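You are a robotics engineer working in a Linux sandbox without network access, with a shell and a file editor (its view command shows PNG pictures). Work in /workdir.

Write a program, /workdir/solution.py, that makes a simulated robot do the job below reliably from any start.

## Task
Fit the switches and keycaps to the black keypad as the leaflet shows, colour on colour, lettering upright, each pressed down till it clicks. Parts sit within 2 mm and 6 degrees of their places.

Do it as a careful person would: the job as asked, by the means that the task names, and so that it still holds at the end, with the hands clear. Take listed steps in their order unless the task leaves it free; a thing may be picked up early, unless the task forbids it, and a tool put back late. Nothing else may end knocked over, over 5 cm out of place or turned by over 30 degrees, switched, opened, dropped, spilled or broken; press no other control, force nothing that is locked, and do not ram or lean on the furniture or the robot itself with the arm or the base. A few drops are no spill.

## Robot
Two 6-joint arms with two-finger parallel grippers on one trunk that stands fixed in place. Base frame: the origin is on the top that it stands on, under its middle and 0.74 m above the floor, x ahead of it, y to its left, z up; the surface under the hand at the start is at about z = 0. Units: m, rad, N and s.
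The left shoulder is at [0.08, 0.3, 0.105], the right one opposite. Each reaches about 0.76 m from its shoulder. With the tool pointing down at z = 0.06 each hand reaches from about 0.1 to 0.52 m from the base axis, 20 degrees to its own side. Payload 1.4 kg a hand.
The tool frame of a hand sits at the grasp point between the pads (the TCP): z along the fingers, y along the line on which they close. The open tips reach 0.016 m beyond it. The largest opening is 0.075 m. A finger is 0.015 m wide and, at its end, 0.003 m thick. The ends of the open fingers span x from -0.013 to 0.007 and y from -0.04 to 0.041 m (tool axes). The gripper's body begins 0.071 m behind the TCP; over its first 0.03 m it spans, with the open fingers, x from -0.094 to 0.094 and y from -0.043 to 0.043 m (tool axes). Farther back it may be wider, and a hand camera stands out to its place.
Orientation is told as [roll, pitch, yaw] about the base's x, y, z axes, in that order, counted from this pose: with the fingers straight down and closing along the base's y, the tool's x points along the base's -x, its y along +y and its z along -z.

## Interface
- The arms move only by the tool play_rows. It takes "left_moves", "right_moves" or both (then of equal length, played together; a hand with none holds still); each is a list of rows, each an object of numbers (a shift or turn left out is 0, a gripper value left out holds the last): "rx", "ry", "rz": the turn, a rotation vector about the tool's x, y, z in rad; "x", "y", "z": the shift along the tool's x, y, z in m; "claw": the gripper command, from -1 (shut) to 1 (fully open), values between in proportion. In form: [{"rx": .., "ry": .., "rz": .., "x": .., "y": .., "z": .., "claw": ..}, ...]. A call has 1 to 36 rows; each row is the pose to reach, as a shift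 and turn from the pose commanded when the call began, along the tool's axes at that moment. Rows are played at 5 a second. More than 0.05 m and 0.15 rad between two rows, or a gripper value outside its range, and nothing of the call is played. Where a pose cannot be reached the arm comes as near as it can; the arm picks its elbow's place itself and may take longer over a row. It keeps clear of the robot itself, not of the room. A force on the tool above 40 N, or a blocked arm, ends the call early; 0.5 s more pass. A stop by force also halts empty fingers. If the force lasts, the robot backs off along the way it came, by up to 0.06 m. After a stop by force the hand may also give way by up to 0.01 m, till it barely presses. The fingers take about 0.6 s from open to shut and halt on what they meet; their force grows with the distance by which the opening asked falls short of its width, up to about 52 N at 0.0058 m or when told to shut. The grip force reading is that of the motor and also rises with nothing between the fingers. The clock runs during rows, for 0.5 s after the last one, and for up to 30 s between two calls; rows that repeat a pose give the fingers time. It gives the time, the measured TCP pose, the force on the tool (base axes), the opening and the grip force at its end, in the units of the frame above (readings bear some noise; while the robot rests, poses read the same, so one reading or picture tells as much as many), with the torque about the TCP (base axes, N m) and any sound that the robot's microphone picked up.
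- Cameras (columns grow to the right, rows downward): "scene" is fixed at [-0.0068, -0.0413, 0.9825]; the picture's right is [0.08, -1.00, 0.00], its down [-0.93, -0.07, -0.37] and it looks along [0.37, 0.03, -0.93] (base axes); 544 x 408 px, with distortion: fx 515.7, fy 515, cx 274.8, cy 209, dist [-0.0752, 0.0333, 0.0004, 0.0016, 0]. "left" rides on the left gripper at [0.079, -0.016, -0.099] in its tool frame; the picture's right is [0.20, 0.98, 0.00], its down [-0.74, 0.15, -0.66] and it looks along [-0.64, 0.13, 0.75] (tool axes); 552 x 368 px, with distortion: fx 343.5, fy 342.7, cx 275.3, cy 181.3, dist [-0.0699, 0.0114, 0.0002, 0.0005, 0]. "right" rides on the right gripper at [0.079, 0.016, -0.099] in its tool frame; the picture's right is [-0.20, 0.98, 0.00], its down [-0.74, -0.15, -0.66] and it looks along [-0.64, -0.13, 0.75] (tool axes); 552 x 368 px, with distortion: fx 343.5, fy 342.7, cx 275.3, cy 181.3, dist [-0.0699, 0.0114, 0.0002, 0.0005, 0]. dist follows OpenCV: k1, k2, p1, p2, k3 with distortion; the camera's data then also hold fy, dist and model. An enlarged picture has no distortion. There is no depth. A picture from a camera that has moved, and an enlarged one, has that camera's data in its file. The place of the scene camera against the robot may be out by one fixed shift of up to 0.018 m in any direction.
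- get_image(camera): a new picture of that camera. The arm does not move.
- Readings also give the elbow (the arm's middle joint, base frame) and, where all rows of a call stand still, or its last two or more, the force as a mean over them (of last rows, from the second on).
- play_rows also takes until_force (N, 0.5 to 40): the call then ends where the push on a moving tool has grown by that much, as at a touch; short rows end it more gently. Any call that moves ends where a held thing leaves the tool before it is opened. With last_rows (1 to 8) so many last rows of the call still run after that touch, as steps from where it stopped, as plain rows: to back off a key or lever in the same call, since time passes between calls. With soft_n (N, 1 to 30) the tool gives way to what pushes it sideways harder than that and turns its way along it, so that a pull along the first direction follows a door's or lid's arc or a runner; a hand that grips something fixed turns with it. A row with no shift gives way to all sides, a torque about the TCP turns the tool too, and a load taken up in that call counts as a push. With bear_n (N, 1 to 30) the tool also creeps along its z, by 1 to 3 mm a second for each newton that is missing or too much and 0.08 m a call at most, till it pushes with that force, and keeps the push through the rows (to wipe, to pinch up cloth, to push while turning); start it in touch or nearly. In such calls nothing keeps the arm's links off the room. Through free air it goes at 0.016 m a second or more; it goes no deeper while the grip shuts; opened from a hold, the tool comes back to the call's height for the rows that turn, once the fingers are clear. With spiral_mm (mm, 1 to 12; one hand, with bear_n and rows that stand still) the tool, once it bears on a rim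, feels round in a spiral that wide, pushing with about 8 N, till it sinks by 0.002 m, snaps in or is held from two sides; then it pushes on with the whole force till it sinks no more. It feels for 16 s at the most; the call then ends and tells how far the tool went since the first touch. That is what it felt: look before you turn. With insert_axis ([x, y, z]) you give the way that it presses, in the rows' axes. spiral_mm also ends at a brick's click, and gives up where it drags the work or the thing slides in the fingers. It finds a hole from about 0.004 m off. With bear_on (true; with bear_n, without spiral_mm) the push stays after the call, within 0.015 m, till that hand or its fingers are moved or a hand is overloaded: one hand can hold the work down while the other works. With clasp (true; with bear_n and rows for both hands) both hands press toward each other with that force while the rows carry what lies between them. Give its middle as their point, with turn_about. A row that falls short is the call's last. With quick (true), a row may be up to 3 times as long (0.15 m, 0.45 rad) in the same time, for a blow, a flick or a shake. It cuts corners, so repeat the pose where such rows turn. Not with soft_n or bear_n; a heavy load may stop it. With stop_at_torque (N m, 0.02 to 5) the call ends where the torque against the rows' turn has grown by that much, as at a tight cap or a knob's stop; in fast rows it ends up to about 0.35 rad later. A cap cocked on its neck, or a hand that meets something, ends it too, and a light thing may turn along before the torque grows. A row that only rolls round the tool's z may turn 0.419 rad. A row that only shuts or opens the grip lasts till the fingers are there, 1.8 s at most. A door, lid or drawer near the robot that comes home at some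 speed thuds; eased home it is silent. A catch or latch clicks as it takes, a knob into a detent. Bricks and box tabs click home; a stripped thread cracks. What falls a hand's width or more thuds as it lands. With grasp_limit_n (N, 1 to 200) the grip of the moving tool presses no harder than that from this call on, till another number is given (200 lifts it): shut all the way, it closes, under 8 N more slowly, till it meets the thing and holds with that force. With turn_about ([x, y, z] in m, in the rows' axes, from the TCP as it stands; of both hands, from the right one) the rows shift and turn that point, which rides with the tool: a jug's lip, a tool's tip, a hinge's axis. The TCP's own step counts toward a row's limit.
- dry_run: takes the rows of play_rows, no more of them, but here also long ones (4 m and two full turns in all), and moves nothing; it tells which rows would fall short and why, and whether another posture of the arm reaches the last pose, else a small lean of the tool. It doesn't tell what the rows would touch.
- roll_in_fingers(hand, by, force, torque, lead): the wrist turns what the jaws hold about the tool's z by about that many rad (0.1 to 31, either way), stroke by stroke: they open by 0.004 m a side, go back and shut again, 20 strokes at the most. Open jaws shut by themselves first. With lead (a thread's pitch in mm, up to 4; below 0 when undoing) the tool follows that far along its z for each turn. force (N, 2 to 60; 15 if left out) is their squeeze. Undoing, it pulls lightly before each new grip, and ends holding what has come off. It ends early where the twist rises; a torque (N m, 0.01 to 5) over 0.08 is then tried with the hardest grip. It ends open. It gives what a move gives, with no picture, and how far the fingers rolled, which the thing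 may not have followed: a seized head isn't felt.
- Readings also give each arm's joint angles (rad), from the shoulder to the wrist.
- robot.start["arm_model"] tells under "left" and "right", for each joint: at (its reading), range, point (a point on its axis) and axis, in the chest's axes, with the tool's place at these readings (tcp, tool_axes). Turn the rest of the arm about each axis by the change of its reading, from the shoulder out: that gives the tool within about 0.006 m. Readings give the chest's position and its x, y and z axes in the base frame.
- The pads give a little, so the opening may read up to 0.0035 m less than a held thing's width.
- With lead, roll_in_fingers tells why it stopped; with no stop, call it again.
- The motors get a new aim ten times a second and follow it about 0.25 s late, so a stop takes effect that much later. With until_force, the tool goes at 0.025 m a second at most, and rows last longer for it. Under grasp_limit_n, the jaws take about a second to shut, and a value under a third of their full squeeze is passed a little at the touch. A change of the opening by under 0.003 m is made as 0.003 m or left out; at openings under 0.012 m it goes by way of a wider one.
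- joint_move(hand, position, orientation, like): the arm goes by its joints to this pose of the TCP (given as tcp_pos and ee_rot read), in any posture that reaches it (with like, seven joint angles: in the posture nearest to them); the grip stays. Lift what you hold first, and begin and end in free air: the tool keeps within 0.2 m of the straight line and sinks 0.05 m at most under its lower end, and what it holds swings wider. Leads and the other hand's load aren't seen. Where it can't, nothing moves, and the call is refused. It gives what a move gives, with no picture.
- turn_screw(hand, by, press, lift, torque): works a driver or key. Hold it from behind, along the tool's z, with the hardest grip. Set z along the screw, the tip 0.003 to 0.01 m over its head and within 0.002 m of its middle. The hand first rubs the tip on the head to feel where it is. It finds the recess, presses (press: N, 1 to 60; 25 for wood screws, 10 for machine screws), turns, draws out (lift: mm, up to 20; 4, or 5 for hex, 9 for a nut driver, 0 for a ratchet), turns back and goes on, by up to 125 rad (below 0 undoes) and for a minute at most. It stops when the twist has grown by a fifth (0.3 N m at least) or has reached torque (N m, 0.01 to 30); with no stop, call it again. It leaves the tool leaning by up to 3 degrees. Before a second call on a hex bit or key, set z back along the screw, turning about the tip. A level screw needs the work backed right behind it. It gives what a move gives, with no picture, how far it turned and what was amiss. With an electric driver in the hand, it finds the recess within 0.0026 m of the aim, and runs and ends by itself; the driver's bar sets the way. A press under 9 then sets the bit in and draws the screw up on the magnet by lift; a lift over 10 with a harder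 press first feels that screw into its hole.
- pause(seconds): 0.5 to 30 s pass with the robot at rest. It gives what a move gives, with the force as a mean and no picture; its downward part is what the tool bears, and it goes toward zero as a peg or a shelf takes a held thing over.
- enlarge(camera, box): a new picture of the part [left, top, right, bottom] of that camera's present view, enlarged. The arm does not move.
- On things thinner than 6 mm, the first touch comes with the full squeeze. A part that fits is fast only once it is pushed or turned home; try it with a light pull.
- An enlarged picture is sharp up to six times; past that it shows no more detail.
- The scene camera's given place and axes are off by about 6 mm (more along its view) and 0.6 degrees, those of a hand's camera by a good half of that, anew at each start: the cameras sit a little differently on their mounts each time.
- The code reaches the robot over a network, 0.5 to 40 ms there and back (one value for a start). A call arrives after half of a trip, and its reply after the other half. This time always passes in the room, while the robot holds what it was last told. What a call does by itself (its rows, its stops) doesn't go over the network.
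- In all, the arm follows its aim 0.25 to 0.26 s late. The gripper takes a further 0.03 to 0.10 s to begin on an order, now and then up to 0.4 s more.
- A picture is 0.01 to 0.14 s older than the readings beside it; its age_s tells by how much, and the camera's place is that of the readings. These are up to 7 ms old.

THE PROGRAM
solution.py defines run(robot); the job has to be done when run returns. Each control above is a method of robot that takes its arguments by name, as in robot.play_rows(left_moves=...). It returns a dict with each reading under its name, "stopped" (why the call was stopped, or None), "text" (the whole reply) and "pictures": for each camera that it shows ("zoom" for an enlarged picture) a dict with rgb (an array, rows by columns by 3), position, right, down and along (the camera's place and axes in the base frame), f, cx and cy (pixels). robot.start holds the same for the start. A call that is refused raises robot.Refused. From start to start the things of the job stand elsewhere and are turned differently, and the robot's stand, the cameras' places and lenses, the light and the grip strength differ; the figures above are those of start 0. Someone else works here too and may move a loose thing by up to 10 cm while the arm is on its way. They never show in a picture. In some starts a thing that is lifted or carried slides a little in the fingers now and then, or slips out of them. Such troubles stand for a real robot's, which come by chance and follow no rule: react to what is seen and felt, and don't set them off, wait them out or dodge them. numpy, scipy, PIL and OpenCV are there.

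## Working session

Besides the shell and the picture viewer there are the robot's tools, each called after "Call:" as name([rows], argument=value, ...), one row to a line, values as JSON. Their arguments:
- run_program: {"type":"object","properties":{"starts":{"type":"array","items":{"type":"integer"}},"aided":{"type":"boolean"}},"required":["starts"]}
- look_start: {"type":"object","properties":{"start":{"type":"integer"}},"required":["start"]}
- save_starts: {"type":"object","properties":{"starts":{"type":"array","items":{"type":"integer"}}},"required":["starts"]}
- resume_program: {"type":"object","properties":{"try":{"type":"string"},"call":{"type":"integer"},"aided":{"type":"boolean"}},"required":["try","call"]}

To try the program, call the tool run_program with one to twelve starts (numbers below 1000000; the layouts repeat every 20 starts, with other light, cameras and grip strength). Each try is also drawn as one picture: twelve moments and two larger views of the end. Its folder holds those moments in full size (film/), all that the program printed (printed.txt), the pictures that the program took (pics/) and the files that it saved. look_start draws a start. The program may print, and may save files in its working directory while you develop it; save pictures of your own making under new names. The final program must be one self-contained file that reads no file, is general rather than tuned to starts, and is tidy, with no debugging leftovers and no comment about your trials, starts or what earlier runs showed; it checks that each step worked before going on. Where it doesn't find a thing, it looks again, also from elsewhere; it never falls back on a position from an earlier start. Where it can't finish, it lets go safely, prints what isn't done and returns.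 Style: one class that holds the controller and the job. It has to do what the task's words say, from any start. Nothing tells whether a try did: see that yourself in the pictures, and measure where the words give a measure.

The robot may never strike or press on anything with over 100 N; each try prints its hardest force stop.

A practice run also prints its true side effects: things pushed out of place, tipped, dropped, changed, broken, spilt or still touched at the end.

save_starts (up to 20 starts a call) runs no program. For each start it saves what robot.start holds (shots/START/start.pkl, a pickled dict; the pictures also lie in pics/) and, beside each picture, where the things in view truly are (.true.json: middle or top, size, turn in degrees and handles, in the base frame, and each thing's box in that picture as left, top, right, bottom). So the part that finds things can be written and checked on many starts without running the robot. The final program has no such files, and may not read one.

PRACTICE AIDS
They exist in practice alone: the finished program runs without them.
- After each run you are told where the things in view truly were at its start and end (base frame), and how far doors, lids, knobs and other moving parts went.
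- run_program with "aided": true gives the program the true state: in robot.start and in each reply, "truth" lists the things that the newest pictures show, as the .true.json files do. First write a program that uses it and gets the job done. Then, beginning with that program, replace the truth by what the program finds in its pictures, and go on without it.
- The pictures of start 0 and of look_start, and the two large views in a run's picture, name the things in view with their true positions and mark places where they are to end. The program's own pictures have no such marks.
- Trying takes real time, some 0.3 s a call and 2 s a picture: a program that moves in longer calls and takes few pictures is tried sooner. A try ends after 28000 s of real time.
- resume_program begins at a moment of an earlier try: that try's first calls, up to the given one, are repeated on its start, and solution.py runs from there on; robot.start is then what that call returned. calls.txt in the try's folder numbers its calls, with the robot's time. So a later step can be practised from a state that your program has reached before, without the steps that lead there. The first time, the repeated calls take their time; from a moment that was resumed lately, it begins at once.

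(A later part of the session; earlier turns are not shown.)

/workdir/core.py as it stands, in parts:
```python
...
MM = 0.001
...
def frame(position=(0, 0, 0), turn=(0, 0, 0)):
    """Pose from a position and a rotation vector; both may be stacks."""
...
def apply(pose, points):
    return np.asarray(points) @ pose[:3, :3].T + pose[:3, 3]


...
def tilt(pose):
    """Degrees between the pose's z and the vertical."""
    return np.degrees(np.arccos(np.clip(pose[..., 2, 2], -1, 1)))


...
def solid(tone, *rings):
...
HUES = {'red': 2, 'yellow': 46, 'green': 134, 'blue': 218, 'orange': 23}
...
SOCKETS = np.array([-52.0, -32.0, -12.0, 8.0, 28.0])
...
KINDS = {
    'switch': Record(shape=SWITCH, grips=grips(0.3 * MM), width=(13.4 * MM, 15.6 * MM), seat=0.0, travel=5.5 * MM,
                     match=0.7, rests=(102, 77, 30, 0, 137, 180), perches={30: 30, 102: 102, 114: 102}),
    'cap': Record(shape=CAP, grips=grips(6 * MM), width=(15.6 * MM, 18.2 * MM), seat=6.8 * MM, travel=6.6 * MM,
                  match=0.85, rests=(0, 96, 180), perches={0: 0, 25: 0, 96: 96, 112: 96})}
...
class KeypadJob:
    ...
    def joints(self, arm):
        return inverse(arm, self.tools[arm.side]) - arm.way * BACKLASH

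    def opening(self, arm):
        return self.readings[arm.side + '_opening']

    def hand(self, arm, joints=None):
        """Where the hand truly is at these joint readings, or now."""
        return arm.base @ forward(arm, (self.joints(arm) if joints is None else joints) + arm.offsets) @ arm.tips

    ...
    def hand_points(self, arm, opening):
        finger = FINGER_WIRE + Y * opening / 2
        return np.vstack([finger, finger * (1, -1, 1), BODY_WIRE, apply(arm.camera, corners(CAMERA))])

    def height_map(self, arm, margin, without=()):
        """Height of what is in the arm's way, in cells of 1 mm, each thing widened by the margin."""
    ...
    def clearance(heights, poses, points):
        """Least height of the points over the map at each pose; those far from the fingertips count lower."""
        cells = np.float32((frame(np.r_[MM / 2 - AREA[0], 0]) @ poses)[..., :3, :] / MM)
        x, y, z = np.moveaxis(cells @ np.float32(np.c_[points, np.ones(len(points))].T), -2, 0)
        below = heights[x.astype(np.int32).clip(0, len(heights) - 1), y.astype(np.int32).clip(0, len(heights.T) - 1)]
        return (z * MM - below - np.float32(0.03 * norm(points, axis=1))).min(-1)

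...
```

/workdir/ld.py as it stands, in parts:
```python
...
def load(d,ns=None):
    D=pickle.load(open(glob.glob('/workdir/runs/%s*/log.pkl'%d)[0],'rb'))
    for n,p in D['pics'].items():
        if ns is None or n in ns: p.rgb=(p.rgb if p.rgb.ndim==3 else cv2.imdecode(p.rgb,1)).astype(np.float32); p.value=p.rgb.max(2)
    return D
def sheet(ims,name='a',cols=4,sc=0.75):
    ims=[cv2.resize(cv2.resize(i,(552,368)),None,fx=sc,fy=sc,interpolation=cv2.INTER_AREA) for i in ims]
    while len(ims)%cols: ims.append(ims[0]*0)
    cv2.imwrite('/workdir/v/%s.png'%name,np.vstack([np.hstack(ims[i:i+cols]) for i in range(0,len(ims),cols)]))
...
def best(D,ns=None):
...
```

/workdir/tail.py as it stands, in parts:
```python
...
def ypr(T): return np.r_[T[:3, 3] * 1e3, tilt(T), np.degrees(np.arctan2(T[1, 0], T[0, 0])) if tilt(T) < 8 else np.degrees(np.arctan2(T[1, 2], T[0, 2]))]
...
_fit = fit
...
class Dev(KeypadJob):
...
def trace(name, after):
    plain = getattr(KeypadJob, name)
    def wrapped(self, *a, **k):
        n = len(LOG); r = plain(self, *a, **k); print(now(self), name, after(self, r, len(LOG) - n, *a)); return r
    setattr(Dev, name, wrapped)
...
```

```bash
cd /workdir && cat ld.py; sed -n 204,250p runs/024_start5/trace.txt | cut -c1-150; sed -n 395,456p runs/024_start8/trace.txt | cut -c1-150
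```

```text
import os; os.environ['OMP_NUM_THREADS']='1'; os.environ['OPENBLAS_NUM_THREADS']='1'
exec(open('/workdir/core.py').read()+open('/workdir/tail.py').read())
import glob,sys,json
def load(d,ns=None):
    D=pickle.load(open(glob.glob('/workdir/runs/%s*/log.pkl'%d)[0],'rb'))
    for n,p in D['pics'].items():
        if ns is None or n in ns: p.rgb=(p.rgb if p.rgb.ndim==3 else cv2.imdecode(p.rgb,1)).astype(np.float32); p.value=p.rgb.max(2)
    return D
def sheet(ims,name='a',cols=4,sc=0.75):
    ims=[cv2.resize(cv2.resize(i,(552,368)),None,fx=sc,fy=sc,interpolation=cv2.INTER_AREA) for i in ims]
    while len(ims)%cols: ims.append(ims[0]*0)
    cv2.imwrite('/workdir/v/%s.png'%name,np.vstack([np.hstack(ims[i:i+cols]) for i in range(0,len(ims),cols)]))
def label(im,t): cv2.putText(im,t,(4,20),0,0.7,(0,255,255),2); return im
def best(D,ns=None):
    out=[]
    for n,p in D['pics'].items():
        if ns is not None and n not in ns: continue
        fs=[f for f in D['fits'] if f[0]==n]
        if fs:
            f=max(fs,key=lambda f:f[5].score*(0.5 if len(f[1])==5 else 1)); out.append(label(overlay(p,f[1],f[5].pose,f[4].get('hiding')),'%d %.2f'%(n,f[5].score)))
        else: out.append(label(p.rgb[...,::-1].astype(np.uint8).copy(),str(n)))
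    return out
1049s #480 choose_grip left at [0.3 0.  3.6] lean -80 side -0.0 hand tilt -11 yaw -3
1061s #484 note yellow switch [362.6 105.4  14.5  91.6  -3.5] gap 0.7  score 0.94 TRUE [0.358, 0.111, 0.014] yaw -2.0 tilt 91
1061s #484 choose_grip left at [ 0.3 -0.   3.6] lean -80 side 0.0 hand tilt -12 yaw -3
1069s #486 align 1 tries, left [-0.4 -0.7 -0.3 -0.3  0.  -0.1]
1073s #489 measure_held at [2.  0.1 3.3] lean -80 side -1.1 open 14.7 score 0.94 fits 1 TRUE [0.357, 0.113, 0.036] yaw -34.0 tilt 92
1081s #491 measure_held at [2.2 0.1 2.9] lean -80 side -1.0 open 14.7 score 0.83 fits 1 TRUE [0.253, 0.009, 0.039] yaw 62.0 tilt 30
1088s #493 align 1 tries, left [ 0.6 -0.   0.8 -0.3 -0.1 -0.3]
1097s #498 note yellow switch [ 257.1    3.7   14.5   30.3 -119.8] gap -0.6  score 0.75 TRUE [0.252, 0.008, 0.016] yaw 61.0 tilt 30
1097s #498 choose_grip right at [0.  0.  2.3] lean -0 side -0.0 hand tilt 30 yaw 60
1112s #502 note yellow switch [ 256.1    3.2   14.5   30.3 -120.5] gap -0.1  score 0.77 TRUE [0.252, 0.008, 0.016] yaw 61.0 tilt 30
1112s #502 choose_grip right at [0.  0.  2.3] lean -0 side -0.0 hand tilt 30 yaw 60
1122s #505 align 2 tries, left [ 0.   0.1  0.3  0.1 -0.2  0. ]
1126s #508 measure_held at [-0.8 -0.   1.8] lean -0 side 2.6 open 12.6 score 0.71 fits 1 TRUE [0.253, 0.007, 0.041] yaw 62.0 tilt 31
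1134s #510 measure_held at [-0.7  0.   1.6] lean 0 side 2.3 open 12.9 score 0.69 fits 18 TRUE [0.255, 0.01, 0.042] yaw -28.0 tilt 30
1139s #511 align 0 tries, left [-0.1 -0.7  0.7 -0.3  0.1  0. ]
1148s #516 note yellow switch [259.7   6.2  14.5  30.4 151.3] gap -0.5  score 0.80 TRUE [0.256, 0.011, 0.016] yaw -28.0 tilt 30
1148s #516 choose_grip right at [-0.   0.   2.3] lean 0 side 0.0 hand tilt 30 yaw -30
1152s #519 note yellow switch [260.2   5.2  14.5  30.5 151. ] gap -0.4  score 0.78 TRUE [0.256, 0.011, 0.016] yaw -28.0 tilt 30
1152s #519 choose_grip right at [ 0.  -0.   2.3] lean -0 side -0.0 hand tilt 30 yaw -30
1156s #520 align 0 tries, left [-0.1 -0.1  0.2 -0.3 -0.1  0.1]
1160s #523 measure_held at [0.7 0.1 1. ] lean 0 side -0.3 open 12.9 score 0.70 fits 1 TRUE [0.255, 0.01, 0.04] yaw -27.0 tilt 30
1164s #525 measure_held at [0.8 0.1 1. ] lean 0 side -0.2 open 12.9 score 0.71 fits 1 TRUE [0.256, 0.011, 0.041] yaw -29.0 tilt 30
1167s #526 align 0 tries, left [ 0.1 -0.8 -0.8 -0.2 -0.  -0.2]
1176s #531 note yellow switch [258.7   6.1  14.5  30.5 150.4] gap -0.8  score 0.76 TRUE [0.256, 0.011, 0.016] yaw -29.0 tilt 30
1176s #531 choose_grip right at [-0.   0.   2.3] lean -0 side 0.0 hand tilt 31 yaw -30
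1180s #534 note yellow switch [259.9   4.9  14.5  30.6 148.7] gap -0.4  score 0.79 TRUE [0.256, 0.011, 0.016] yaw -29.0 tilt 30
1180s #534 choose_grip right at [ 0.  -0.   2.3] lean -0 side -0.0 hand tilt 31 yaw -31
1184s #535 align 0 tries, left [-0.  -0.3  0.7 -0.1 -0.2 -0.1]
1188s #538 measure_held at [ 0.8 -0.2  0.6] lean -0 side -2.2 open 13.6 score 0.73 fits 1 TRUE [0.257, 0.011, 0.04] yaw -29.0 tilt 31
1192s #540 measure_held at [ 0.9 -0.2  0.6] lean -0 side -2.2 open 13.6 score 0.74 fits 1 TRUE [0.256, 0.011, 0.04] yaw -28.0 tilt 30
1195s #541 align 0 tries, left [-0.1  0.   0.7  0.1  0.1 -0. ]
1203s #546 note yellow switch [258.4   5.2  14.5  30.8 150.5] gap -0.6  score 0.78 TRUE [0.255, 0.011, 0.016] yaw -29.0 tilt 30
1203s #546 choose_grip right at [-0.   0.   2.3] lean 0 side 0.0 hand tilt 31 yaw -30
1208s #549 note yellow switch [259.2   4.8  14.5  30.4 149.3] gap -0.7  score 0.79 TRUE [0.255, 0.011, 0.016] yaw -29.0 tilt 30
1208s #549 choose_grip right at [0.  0.  2.3] lean -0 side -0.0 hand tilt 30 yaw -30
1214s #551 align 1 tries, left [ 0.4 -0.2  0.8  0.1 -0.  -0. ]
1219s #554 measure_held at [-1.2  0.4  0.9] lean 4 side 1.6 open 13.6 score 0.73 fits 1 TRUE [0.257, 0.01, 0.042] yaw -27.0 tilt 35
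1222s #556 measure_held at [-1.4  0.5  2.4] lean 4 side -7.1 open 12.9 score 0.80 fits 1 TRUE [0.256, 0.009, 0.038] yaw -30.0 tilt 30
1226s #557 align 0 tries, left [-0.4  0.1 -0.5 -0.1  0.3  0.2]
1234s #562 note yellow switch [257.5   3.4  14.5  30.8 149.3] gap -0.2  score 0.75 TRUE [0.254, 0.01, 0.016] yaw -29.0 tilt 30
1234s #562 choose_grip right at [ 0.  -0.   2.3] lean -0 side 0.0 hand tilt -31 yaw 150
1249s #566 note yellow switch [257.3   1.6  14.5  30.8 150.2] gap 0.5  score 0.82 TRUE [0.254, 0.01, 0.016] yaw -29.0 tilt 30
1249s #566 choose_grip right at [0.  0.  2.3] lean -0 side 0.0 hand tilt -31 yaw 150
1259s #569 align 2 tries, left [ 0.2 -0.2  0.  -0.   0.2  0.1]
1264s #572 measure_held at [3.5 0.1 1.9] lean -2 side 0.2 open 12.9 score 0.77 fits 1 TRUE [0.256, 0.006, 0.042] yaw -27.0 tilt 32
yellow switch: the right arm finds no free way
yellow switch: the right arm finds no free way
2068s #898 choose_grip right at [-1.   0.   3.9] lean 10 side 0.0 hand tilt -10 yaw -8
2077s #901 note yellow cap [ 406.4 -232.8    5.6    0.5   -7.7] gap 1.0 F score 0.97 TRUE [0.397, -0.242, 0.012] yaw -9.0 tilt 0
2077s #901 choose_grip right at [-1.   0.   3.9] lean 10 side -0.0 hand tilt -10 yaw -8
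2087s #904 align 2 tries, left [-0.5 -0.4  0.1 -0.1 -0.1 -0.1]
2092s #907 measure_held at [0.3 0.1 3.6] lean 11 side -0.1 open 17.5 score 0.96 fits 1 TRUE [0.397, -0.243, 0.037] yaw -10.0 tilt 1
2098s #909 measure_held at [0.3 0.1 3.6] lean 10 side -0.3 open 17.5 score 0.86 fits 1 TRUE [0.345, -0.097, 0.065] yaw -90.0 tilt 1
2098s #910 measure_keypad [ 0.3 -0.2 -0.8 -0.2  0.2 -0. ] score 1.00
2108s #913 align 2 tries, left [-0.   0.2  0.5 -0.3 -0.3  0.8]
2108s #914 measure_held at [0.2 0.1 3.6] lean 11 side -0.3 open 17.5 score 0.94 fits 1 TRUE [0.347, -0.099, 0.048] yaw -91.0 tilt 0
2108s #915 measure_keypad [-0.2  0.8  0.1 -0.1  0.1  0.2] score 0.97
2138s #924 align 9 tries, left [-0.2  0.1  0.3 -0.8 -0.1 -0.1]
2138s #925 measure_held at [0.2 0.1 3.6] lean 11 side -0.3 open 17.5 score 0.94 fits 1 TRUE [0.345, -0.098, 0.049] yaw -90.0 tilt 1
2138s #926 measure_keypad [ 0.7  1.5 -0.  -0.1  0.1 -0.1] score 0.97
2138s #926 line_up calls 18
   before [-0.8 -1.3  1.6  0.2  0.6 -0.2]
   push [-1.3 -2.6  0.2 -0.4  0.7 -0.2] [-0.4, -0.7, 9.4] open 17.5
  #930 play_rows None ['heard: snap']
   push [-1.7 -4.1 -1.2 -0.7  0.7 -0.2] [0.4, 2.2, 12.3] open 17.5
2153s #934 note yellow cap [351.  -87.8  34.7   2.4 -88.9] gap 0.0 F score 0.91 TRUE [0.345, -0.098, 0.039] yaw -90.0 tilt 0
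2153s #935 measure_keypad [ 0.   1.2 -1.  -0.2  0.2  0. ] score 0.98
2153s #935 is_home yellow cap False [ 0.4  1.4  3.3  2.6  0.1 -0.5] height -0.76 tol 2.5
yellow cap: it is not home after the push
2155s #937 choose_grip right at [0. 0. 4.] lean -0 side -0.0 hand tilt 2 yaw 91
2168s #941 note yellow cap [351.3 -90.6  33.3   0.2 -88.8] gap 0.0 F score 0.95 TRUE [0.345, -0.098, 0.039] yaw -90.0 tilt 0
2168s #941 choose_grip right at [0. 0. 4.] lean -0 side -0.0 hand tilt -0 yaw 91
2179s #944 align 2 tries, left [-0.3 -0.3  0.7 -0.2 -0.2  0.2]
2183s #947 measure_held at [-0.1  0.1  3.1] lean 1 side 0.6 open 17.2 score 0.94 fits 1 TRUE [0.346, -0.094, 0.055] yaw -91.0 tilt 1
2186s #949 measure_held at [-0.1  0.1  3.2] lean 2 side 0.4 open 17.2 score 0.95 fits 1 TRUE [0.346, -0.095, 0.054] yaw -90.0 tilt 3
yellow cap: the keypad is not seen where it should be
2191s #955 measure_held at [-0.4  0.2  3.4] lean 6 side -1.1 open 17.2 score 0.92 fits 1 TRUE [0.345, -0.092, 0.054] yaw -90.0 tilt 6
yellow cap: the keypad is not seen where it should be
2197s #961 measure_held at [-0.4  0.2  3.7] lean 6 side -1.7 open 17.2 score 0.94 fits 1 TRUE [0.344, -0.091, 0.051] yaw -88.0 tilt 3
yellow cap: the keypad is not seen where it should be
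2205s #968 measure_held at [-0.7  0.1  3.9] lean 9 side -0.2 open 17.2 score 0.95 fits 1 TRUE [0.346, -0.092, 0.054] yaw -90.0 tilt 5
yellow cap: the keypad is not seen where it should be
2210s #974 measure_held at [-0.8  0.   4. ] lean 10 side 0.6 open 17.2 score 0.95 fits 1 TRUE [0.345, -0.089, 0.053] yaw -90.0 tilt 4
yellow cap: the keypad is not seen where it should be
2216s #980 measure_held at [-0.9 -0.   4.4] lean 11 side 0.9 open 17.2 score 0.94 fits 1 TRUE [0.346, -0.089, 0.054] yaw -91.0 tilt 4
yellow cap: the keypad is not seen where it should be
2222s #986 measure_held at [-0.   0.1  3.8] lean 11 side 0.9 open 17.2 score 0.86 fits 1 TRUE [0.346, -0.09, 0.054] yaw -90.0 tilt 5
yellow cap: the keypad is not seen where it should be
2227s #992 measure_held at [-0.7 -0.1  4.3] lean 14 side 1.5 open 17.2 score 0.90 fits 1 TRUE [0.346, -0.087, 0.054] yaw -90.0 tilt 7
yellow cap: the keypad is not seen where it should be
  #997 play_rows None ['heard: pop']
2240s #999 measure_held at [-2.9 -0.7  5.2] lean 14 side 5.9 open 17.2 score 0.82 fits 18 TRUE [0.252, -0.11, 0.04] yaw 121.0 tilt 5
2279s #1010 align 10 tries, left [  5.3   5.7 -20.2   0.2   0.8  -2.2]
2292s #1015 note yellow cap [ 254.9 -104.4   31.2    1.9  -35.8] gap 0.0  score 0.87 TRUE [0.249, -0.11, 0.04] yaw 143.0 tilt 2
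2292s #1015 choose_grip right at [-0.  0.  4.] lean 0 side 0.0 hand tilt 2 yaw 144
2307s #1019 note yellow cap [ 256.2 -105.4   35.1    2.4  144.1] gap 0.0 F score 0.81 TRUE [0.249, -0.11, 0.04] yaw 143.0 tilt 2
2307s #1019 choose_grip right at [-0. -0.  4.] lean 0 side -0.0 hand tilt 2 yaw -36
2318s #1023 note yellow cap [ 253.8 -103.    34.2    1.9  144.7] gap 0.0 F score 0.97 TRUE [0.249, -0.11, 0.04] yaw 143.0 tilt 2
2318s #1023 choose_grip right at [ 0. -0.  4.] lean -0 side -0.0 hand tilt 1 yaw -35
2355s #1034 align 10 tries, left [ 3.  -2.3  0.8 -0.1  0.1 -0.3]
2360s #1037 measure_held at [-3.1  0.1  1.6] lean 54 side 2.7 open 17.5 score 0.82 fits 18 TRUE [0.249, -0.105, 0.065] yaw 140.0 tilt 54
2374s #1040 measure_held at [-3.5  0.3  2.6] lean 53 side 0.1 open 17.5 score 0.84 fits 18 TRUE [0.252, -0.114, 0.045] yaw -65.0 tilt 23
2412s #1051 align 10 tries, left [  4.1  14.4 -23.4   5.5   0.7  -1.7]
2503s #1094 note yellow cap [ 253.7 -121.6   38.1   98.7   24. ] gap 0.0  score 0.46 TRUE [0.253, -0.12, 0.035] yaw -60.0 tilt 30
2503s #1094 choose_grip right at [ 5.9  0.  -3. ] lean -100 side -0.0 hand tilt 1 yaw 21
yellow cap: it is no longer where it was
yellow cap: it was not found
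2839s #1235 note yellow cap [ 475.6 -178.8   14.6   90.6 -116.6] gap -320.6  score 0.55 TRUE [0.253, -0.12, 0.035] yaw -60.0 tilt 30
2839s #1235 choose_grip right at [-5.2  0.   3. ] lean 60 side 0.0 hand tilt 31 yaw 63
```

```bash
cd /workdir && sed -n 62,82p runs/024_start5/trace.txt | cut -c1-150; sed -n 366,372p runs/024_start1/trace.txt | cut -c1-150; cat > t1.py <<'EOF'
exec(open('ld.py').read())
for d,ns in (('024_start1',range(885,891)),('024_start5',range(226,233))):
    D=load(d,[])
    for n in ns:
        l=D['log'][n-1]; r=l['reply']
        print(n,l['name'],len(l['args'].get('right_moves',[])),r.get('time_s'),r.get('right_tcp_pos'),r.get('right_opening'),r.get('right_gripper_force'),r.get('right_ft_force'),(r.get('stopped') or '')[:30],[ (t['name'],t['centre'],t['tilt']) for t in r.get('truth',[]) if t['name'] in('green key switch','red key switch')])
EOF
python3 t1.py
```

```text
 424s #198 measure_keypad [ 0.5 -0.4 -0.3 -0.2 -0.2 -0.1] score 0.96
 442s #203 align 5 tries, left [ 0.   0.3  0.5 -0.5  1.4 -0.2]
 442s #204 measure_held at [-0.4  0.1  1.4] lean -0 side 0.2 open 12.9 score 0.75 fits 1 TRUE [0.345, -0.079, 0.037] yaw -90.0 tilt 2
 442s #205 measure_keypad [ 0.   0.   0.2 -0.2 -0.2 -0. ] score 0.99
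 476s #215 align 10 tries, left [-0.2 -0.1  0.6 -0.1  0.7 -0.1]
 476s #216 measure_held at [-0.4  0.1  1.4] lean -0 side 0.3 open 12.6 score 0.73 fits 1 TRUE [0.345, -0.078, 0.037] yaw -90.0 tilt 1
 476s #217 measure_keypad [ 0.3 -0.   0.2 -0.2 -0.2 -0. ] score 0.97
 496s #223 align 6 tries, left [ 0.3 -0.2  0.7 -0.3  0.9 -0.6]
red switch: it could not be lined up with its socket
  #228 play_rows stopped in row 11 (right hand): the held thing left the tool; the commanded pose is now the measured one ['stopped in row 11 (right h
red switch: the right arm was stopped: stopped in row 11 (right hand): the held thing left the tool; the commanded pose is now the measured one
 517s #236 note red switch [268.8 -72.7  14.7 102.4 118. ] gap 0.4  score 0.80 TRUE [0.265, -0.065, 0.013] yaw 119.0 tilt 102
 517s #236 choose_grip left at [-0.2 -0.   0.2] lean 55 side -0.0 hand tilt 47 yaw -62
 530s #240 note red switch [269.8 -73.9  14.6 102.3 117.8] gap 0.3  score 0.86 TRUE [0.265, -0.065, 0.013] yaw 119.0 tilt 102
 530s #240 choose_grip left at [-0.2 -0.   0.2] lean 55 side 0.0 hand tilt 47 yaw -62
 538s #242 align 1 tries, left [ 0.1  0.2 -0.5 -0.   0.2  0.1]
 542s #245 measure_held at [-0.4 -0.1  0. ] lean 55 side -0.1 open 14.7 score 0.71 fits 1 TRUE [0.265, -0.064, 0.039] yaw 118.0 tilt 102
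 550s #247 measure_held at [-0.5 -0.   0.2] lean 55 side -0.4 open 14.7 score 0.75 fits 1 TRUE [0.254, -0.08, 0.041] yaw 31.0 tilt 30
 554s #248 align 0 tries, left [ 0.2 -0.9  0.7 -0.   0.2 -0. ]
 562s #253 note red switch [ 255.8  -86.1   14.5   29.8 -149.4] gap -0.5  score 0.75 TRUE [0.253, -0.081, 0.016] yaw 31.0 tilt 30
 562s #253 choose_grip right at [-0.  -0.   2.3] lean -0 side -0.0 hand tilt 30 yaw 30
2066s #876 align 7 tries, left [-0.1  0.4 -0.7 -0.3  0.1 -0.7]
2066s #877 measure_held at [-0.4  0.2  3.9] lean -0 side -0.2 open 12.6 score 0.71 fits 3 TRUE [0.295, -0.067, 0.039] yaw 91.0 tilt 1
2066s #878 measure_keypad [ 0.1  0.1  0.   0.1 -0.1  0.2] score 0.98
2084s #883 align 5 tries, left [-0.2  0.3 -0.3 -0.6  0.3  0.3]
2084s #884 measure_held at [-0.5  0.1  4. ] lean -0 side 0.2 open 12.6 score 0.71 fits 1 TRUE [0.295, -0.067, 0.038] yaw 90.0 tilt 2
2084s #885 measure_keypad [-0.  -0.   0.3  0.1 -0.1  0.1] score 0.98
  #888 play_rows stopped in row 6 (right hand): the held thing left the tool; the commanded pose is now the measured one ['stopped in row 6 (right han
885 enlarge 0 None None None None None  [('red key switch', [0.295, -0.028, 0.029], 0), ('green key switch', [0.295, -0.067, 0.038], 2)]
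886 play_rows 14 2087.4 [0.2961, -0.0741, 0.0559] 0.0126 25.1 [0.7, 0.4, -0.2]  [('red key switch', [0.295, -0.028, 0.029], 0), ('green key switch', [0.294, -0.067, 0.037], 2)]
887 play_rows 14 2090.7 [0.2961, -0.0747, 0.0567] 0.0126 24.7 [0.1, -0.4, 0.8]  [('red key switch', [0.295, -0.028, 0.029], 0), ('green key switch', [0.295, -0.068, 0.038], 2)]
888 play_rows 14 2092.2 [0.2987, -0.076, 0.057] 0.0078 0.1 [-0.2, 0.1, 0.7] stopped in row 6 (right hand): [('red key switch', [0.295, -0.028, 0.029], 0), ('green key switch', [0.295, -0.068, 0.03], 0)]
889 play_rows 1 2092.9 [0.2969, -0.0761, 0.0572] 0.0026 50.6 [-0.1, -0.1, -0.4]  [('red key switch', [0.295, -0.028, 0.029], 0), ('green key switch', [0.295, -0.068, 0.03], 3)]
890 play_rows 13 2094.1 [0.2979, -0.0773, 0.0644] 0.0 39.4 [-0.1, -0.6, -2.4] stopped in row 4 (right hand): [('red key switch', [0.295, -0.028, 0.029], 0), ('green key switch', [0.295, -0.068, 0.03], 0)]
226 joint_move 0 500.9 [0.3399, -0.0799, 0.0752] 0.0126 25.2 [0.5, 0.9, 0.3]  [('red key switch', [0.344, -0.079, 0.061], 2), ('green key switch', [0.349, 0.028, 0.013], 102)]
227 joint_move 0 501.6 [0.3399, -0.0799, 0.0752] 0.0126 25.6 [0.1, 2.1, 0.8]  [('red key switch', [0.344, -0.079, 0.061], 2), ('green key switch', [0.349, 0.028, 0.013], 102)]
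228 play_rows 17 505.2 [0.2475, -0.0782, 0.0482] 0.0 0.0 [0.1, -0.1, 0.2] stopped in row 11 (right hand) [('red key switch', [0.265, -0.065, 0.013], 101), ('green key switch', [0.349, 0.028, 0.013], 102)]
229 play_rows 1 505.9 [0.2486, -0.0784, 0.0491] 0.0 0.1 [-0.5, -0.3, -0.1]  [('red key switch', [0.265, -0.065, 0.013], 102), ('green key switch', [0.349, 0.028, 0.013], 102)]
230 play_rows 14 509.2 [0.2493, -0.0799, 0.0736] 0.0 0.0 [0.6, -1.4, -0.4]  [('red key switch', [0.265, -0.065, 0.013], 102), ('green key switch', [0.349, 0.028, 0.013], 102)]
231 joint_move 0 509.9 [0.2488, -0.0796, 0.0733] 0.0 0.0 [0.1, 0.3, 0.0]  [('red key switch', [0.265, -0.065, 0.013], 102), ('green key switch', [0.349, 0.028, 0.013], 102)]
232 joint_move 0 510.6 [0.2488, -0.0796, 0.0733] 0.0 0.0 [0.3, -0.8, 0.1]  [('red key switch', [0.265, -0.065, 0.013], 102), ('green key switch', [0.349, 0.028, 0.013], 102)]
```

```bash
cd /workdir && cat > t2.py <<'EOF'
exec(open('ld.py').read())
def revive(d):
    D=load(d,[]); job=Dev.__new__(Dev); vars(job).update(D['state']); job.readings={}
    for l in D['log']: job.readings.update(l['reply'])
    return D,job
if __name__=='__main__':
  for d,side in (('024_start3',1),('024_start4',1),('024_start6',1),('024_start5',0)):
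    D,job=revive(d); arm=job.arms[side]
    q=job.joints(arm); H=job.hand(arm); print(d,'q',q,'hand',H[:3,3],'tilt',180-tilt(H),'open',job.opening(arm))
    heights=job.height_map(arm,12*MM); pts=job.hand_points(arm,job.opening(arm))
    lifts = np.outer(np.arange(0, 0.7, 0.1), -np.eye(6)[1])
    print(' at start',job.clearance(heights,job.hand(arm,q+lifts),pts), 'min x',apply(H,pts)[:,0].min(),'max y',apply(H,pts)[:,1].max())
    path=np.linspace(q,arm.park,12)
    print(job.clearance(heights,job.hand(arm,path[:,None]+lifts),pts).max(1))
EOF
python3 t2.py
```

```text
024_start3 q [ 1.39  0.58  1.17  1.28  2.07 -1.77] hand [ 0.26 -0.13  0.13] tilt 30.92680717599285 open 0.0745
 at start [-0.73 -0.7  -0.66 -0.63 -0.6  -0.58 -0.55] min x 0.08730658117043336 max y -0.06059047873234505
[-0.55  0.29  0.32  0.3   0.29  0.28  0.27  0.26  0.24  0.22  0.2   0.18]
024_start4 q [ 1.41  0.82  0.98  1.25  2.08 -1.76] hand [ 0.26 -0.18  0.08] tilt 30.66788561476571 open 0.075
 at start [-0.79 -0.75 -0.71 -0.67 -0.63 -0.6  -0.57] min x 0.08471511152616173 max y -0.11025324314524802
[-0.57  0.31  0.31  0.3   0.29  0.28  0.27  0.26  0.25  0.24  0.21  0.18]
024_start6 q [-0.06 -0.53  2.07  1.33  1.68  0.44] hand [0.21 0.31 0.14] tilt 15.477198145360973 open 0.0044
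 at start [-0.77 -0.77 -0.78 -0.78 -0.78 -0.79 -0.79] min x 0.08865131754101427 max y 0.38349652645485904
[-0.77 -0.77  0.13  0.14  0.14  0.14  0.14  0.14  0.15  0.15  0.15  0.15]
024_start5 q [ 1.42  0.5   1.49  1.24  2.07 -1.16] hand [0.24 0.04 0.08] tilt 31.060870138100057 open 0.0269
 at start [-0.79 -0.75 -0.72 -0.69 -0.66 -0.63 -0.61] min x 0.06802164937911981 max y 0.13231423033062065
[-0.61  0.2   0.26  0.25  0.25  0.25  0.24  0.24  0.23  0.21  0.18  0.17]
```

```bash
cd /workdir && cat > t3.py <<'EOF'
exec(open('ld.py').read())
D=load('024_start8',[897,934,941,925]); sheet(best(D,[897,934,941,925]),cols=2,sc=1)
for f in D['fits']:
    if f[0] in (934,897): print(f[0],len(f[1]),ypr(f[2]),ypr(f[5].pose),f[5].score,f[4].keys())
EOF
python3 t3.py; python3 -c "
import cv2
a=cv2.imread('/workdir/start0/pics/000_scene.png'); cv2.imwrite('/workdir/v/b.png',cv2.resize(a,None,fx=1.6,fy=1.6))"
```

```text
897 1 [350.06 -70.43  32.49   0.   -88.4 ] [349.69 -69.55  32.47   0.44 -88.46] 0.9570552147239264 dict_keys(['search', 'hiding'])
897 4 [349.69 -69.55  32.47   0.44 -88.46] [349.69 -69.55  32.47   0.43 -88.47] 0.9676616915422885 dict_keys(['hiding'])
934 1 [350.62 -90.42  32.49   0.   -88.4 ] [351.01 -87.77  34.71   2.42 -88.89] 0.9094202898550725 dict_keys(['search', 'hiding'])
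934 4 [351.01 -87.77  34.71   2.42 -88.89] [351.01 -87.77  34.71   2.43 -88.92] 0.8947368421052632 dict_keys(['hiding'])
```

View /workdir/v/a.png

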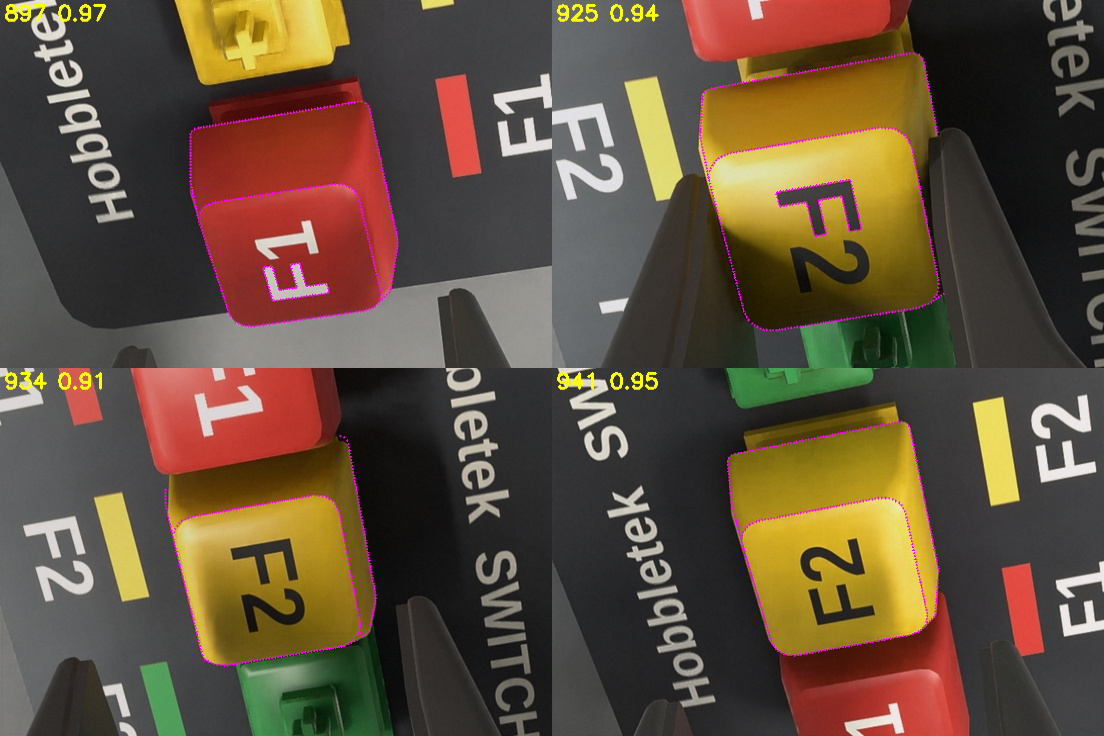

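View /workdir/v/b.png

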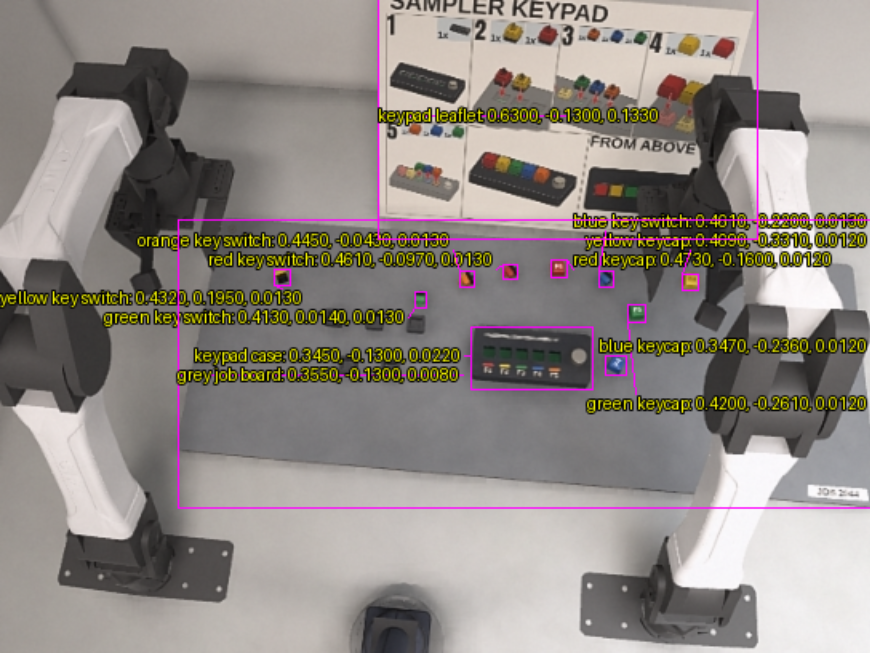

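```bash
cd /workdir && cat > t4.py <<'EOF'
exec(open('ld.py').read())
import re
def scaled(shape,k): 
    return [solid(s.tone, s.points*k/MM) for s in shape]
rows=[]
for d in ('024_start1','024_start5','024_start8'):
    T=open('runs/%s/trace.txt'%d).read()
    for n,col,kind in re.findall(r'#(\d+) +is_home (\w+) (\w+) True',T):
        n=int(n); D=load(d,[n-1,n]); f=[f for f in D['fits'] if f[0]==n-1][0]; K=[f for f in D['fits'] if f[0]==n][-1][5].pose
        goal=K@frame((dict(zip(HUES,SOCKETS))[col]*MM,0,KINDS[kind].seat)); p=D['pics'][n-1]
        out=[]
        for k in (1,1.005,1.01):
            r=_fit(p,scaled(KINDS[kind].shape,k),f[5].pose,col,hiding=f[4]['hiding']); out+= [*((r.pose-goal)[:3,3]*1e3),r.score]
        print(d,col,kind,np.array(out))
EOF
python3 t4.py
```

```text
024_start1 red switch [-0.08 -0.48  0.69  0.75  0.02 -0.07 -0.05  0.75  0.12  0.34 -0.79  0.75]
024_start1 yellow switch [-0.13 -0.62  0.89  0.73 -0.02 -0.18  0.17  0.73  0.09  0.25 -0.55  0.73]
024_start5 red switch [-0.11 -0.53  0.77  0.76  0.   -0.13  0.09  0.76  0.11  0.28 -0.6   0.76]
024_start8 red switch [-0.02 -0.42  0.57  0.76  0.05 -0.01 -0.14  0.76  0.13  0.4  -0.85  0.76]
024_start8 yellow switch [-0.   -0.32  0.43  0.76  0.08  0.09 -0.28  0.76  0.16  0.49 -1.    0.76]
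024_start8 green switch [-0.05 -0.32  0.43  0.79  0.03  0.07 -0.27  0.79  0.11  0.46 -0.98  0.79]
024_start8 blue switch [-0.08 -0.46  0.73  0.74 -0.01 -0.07  0.01  0.74  0.07  0.33 -0.71  0.74]
024_start8 orange switch [-0.09 -0.45  0.76  0.77 -0.   -0.05  0.04  0.77  0.08  0.36 -0.68  0.77]
024_start8 red cap [-0.08 -0.61  1.    0.96  0.04 -0.16  0.32  0.96  0.15  0.29 -0.35  0.96]
```

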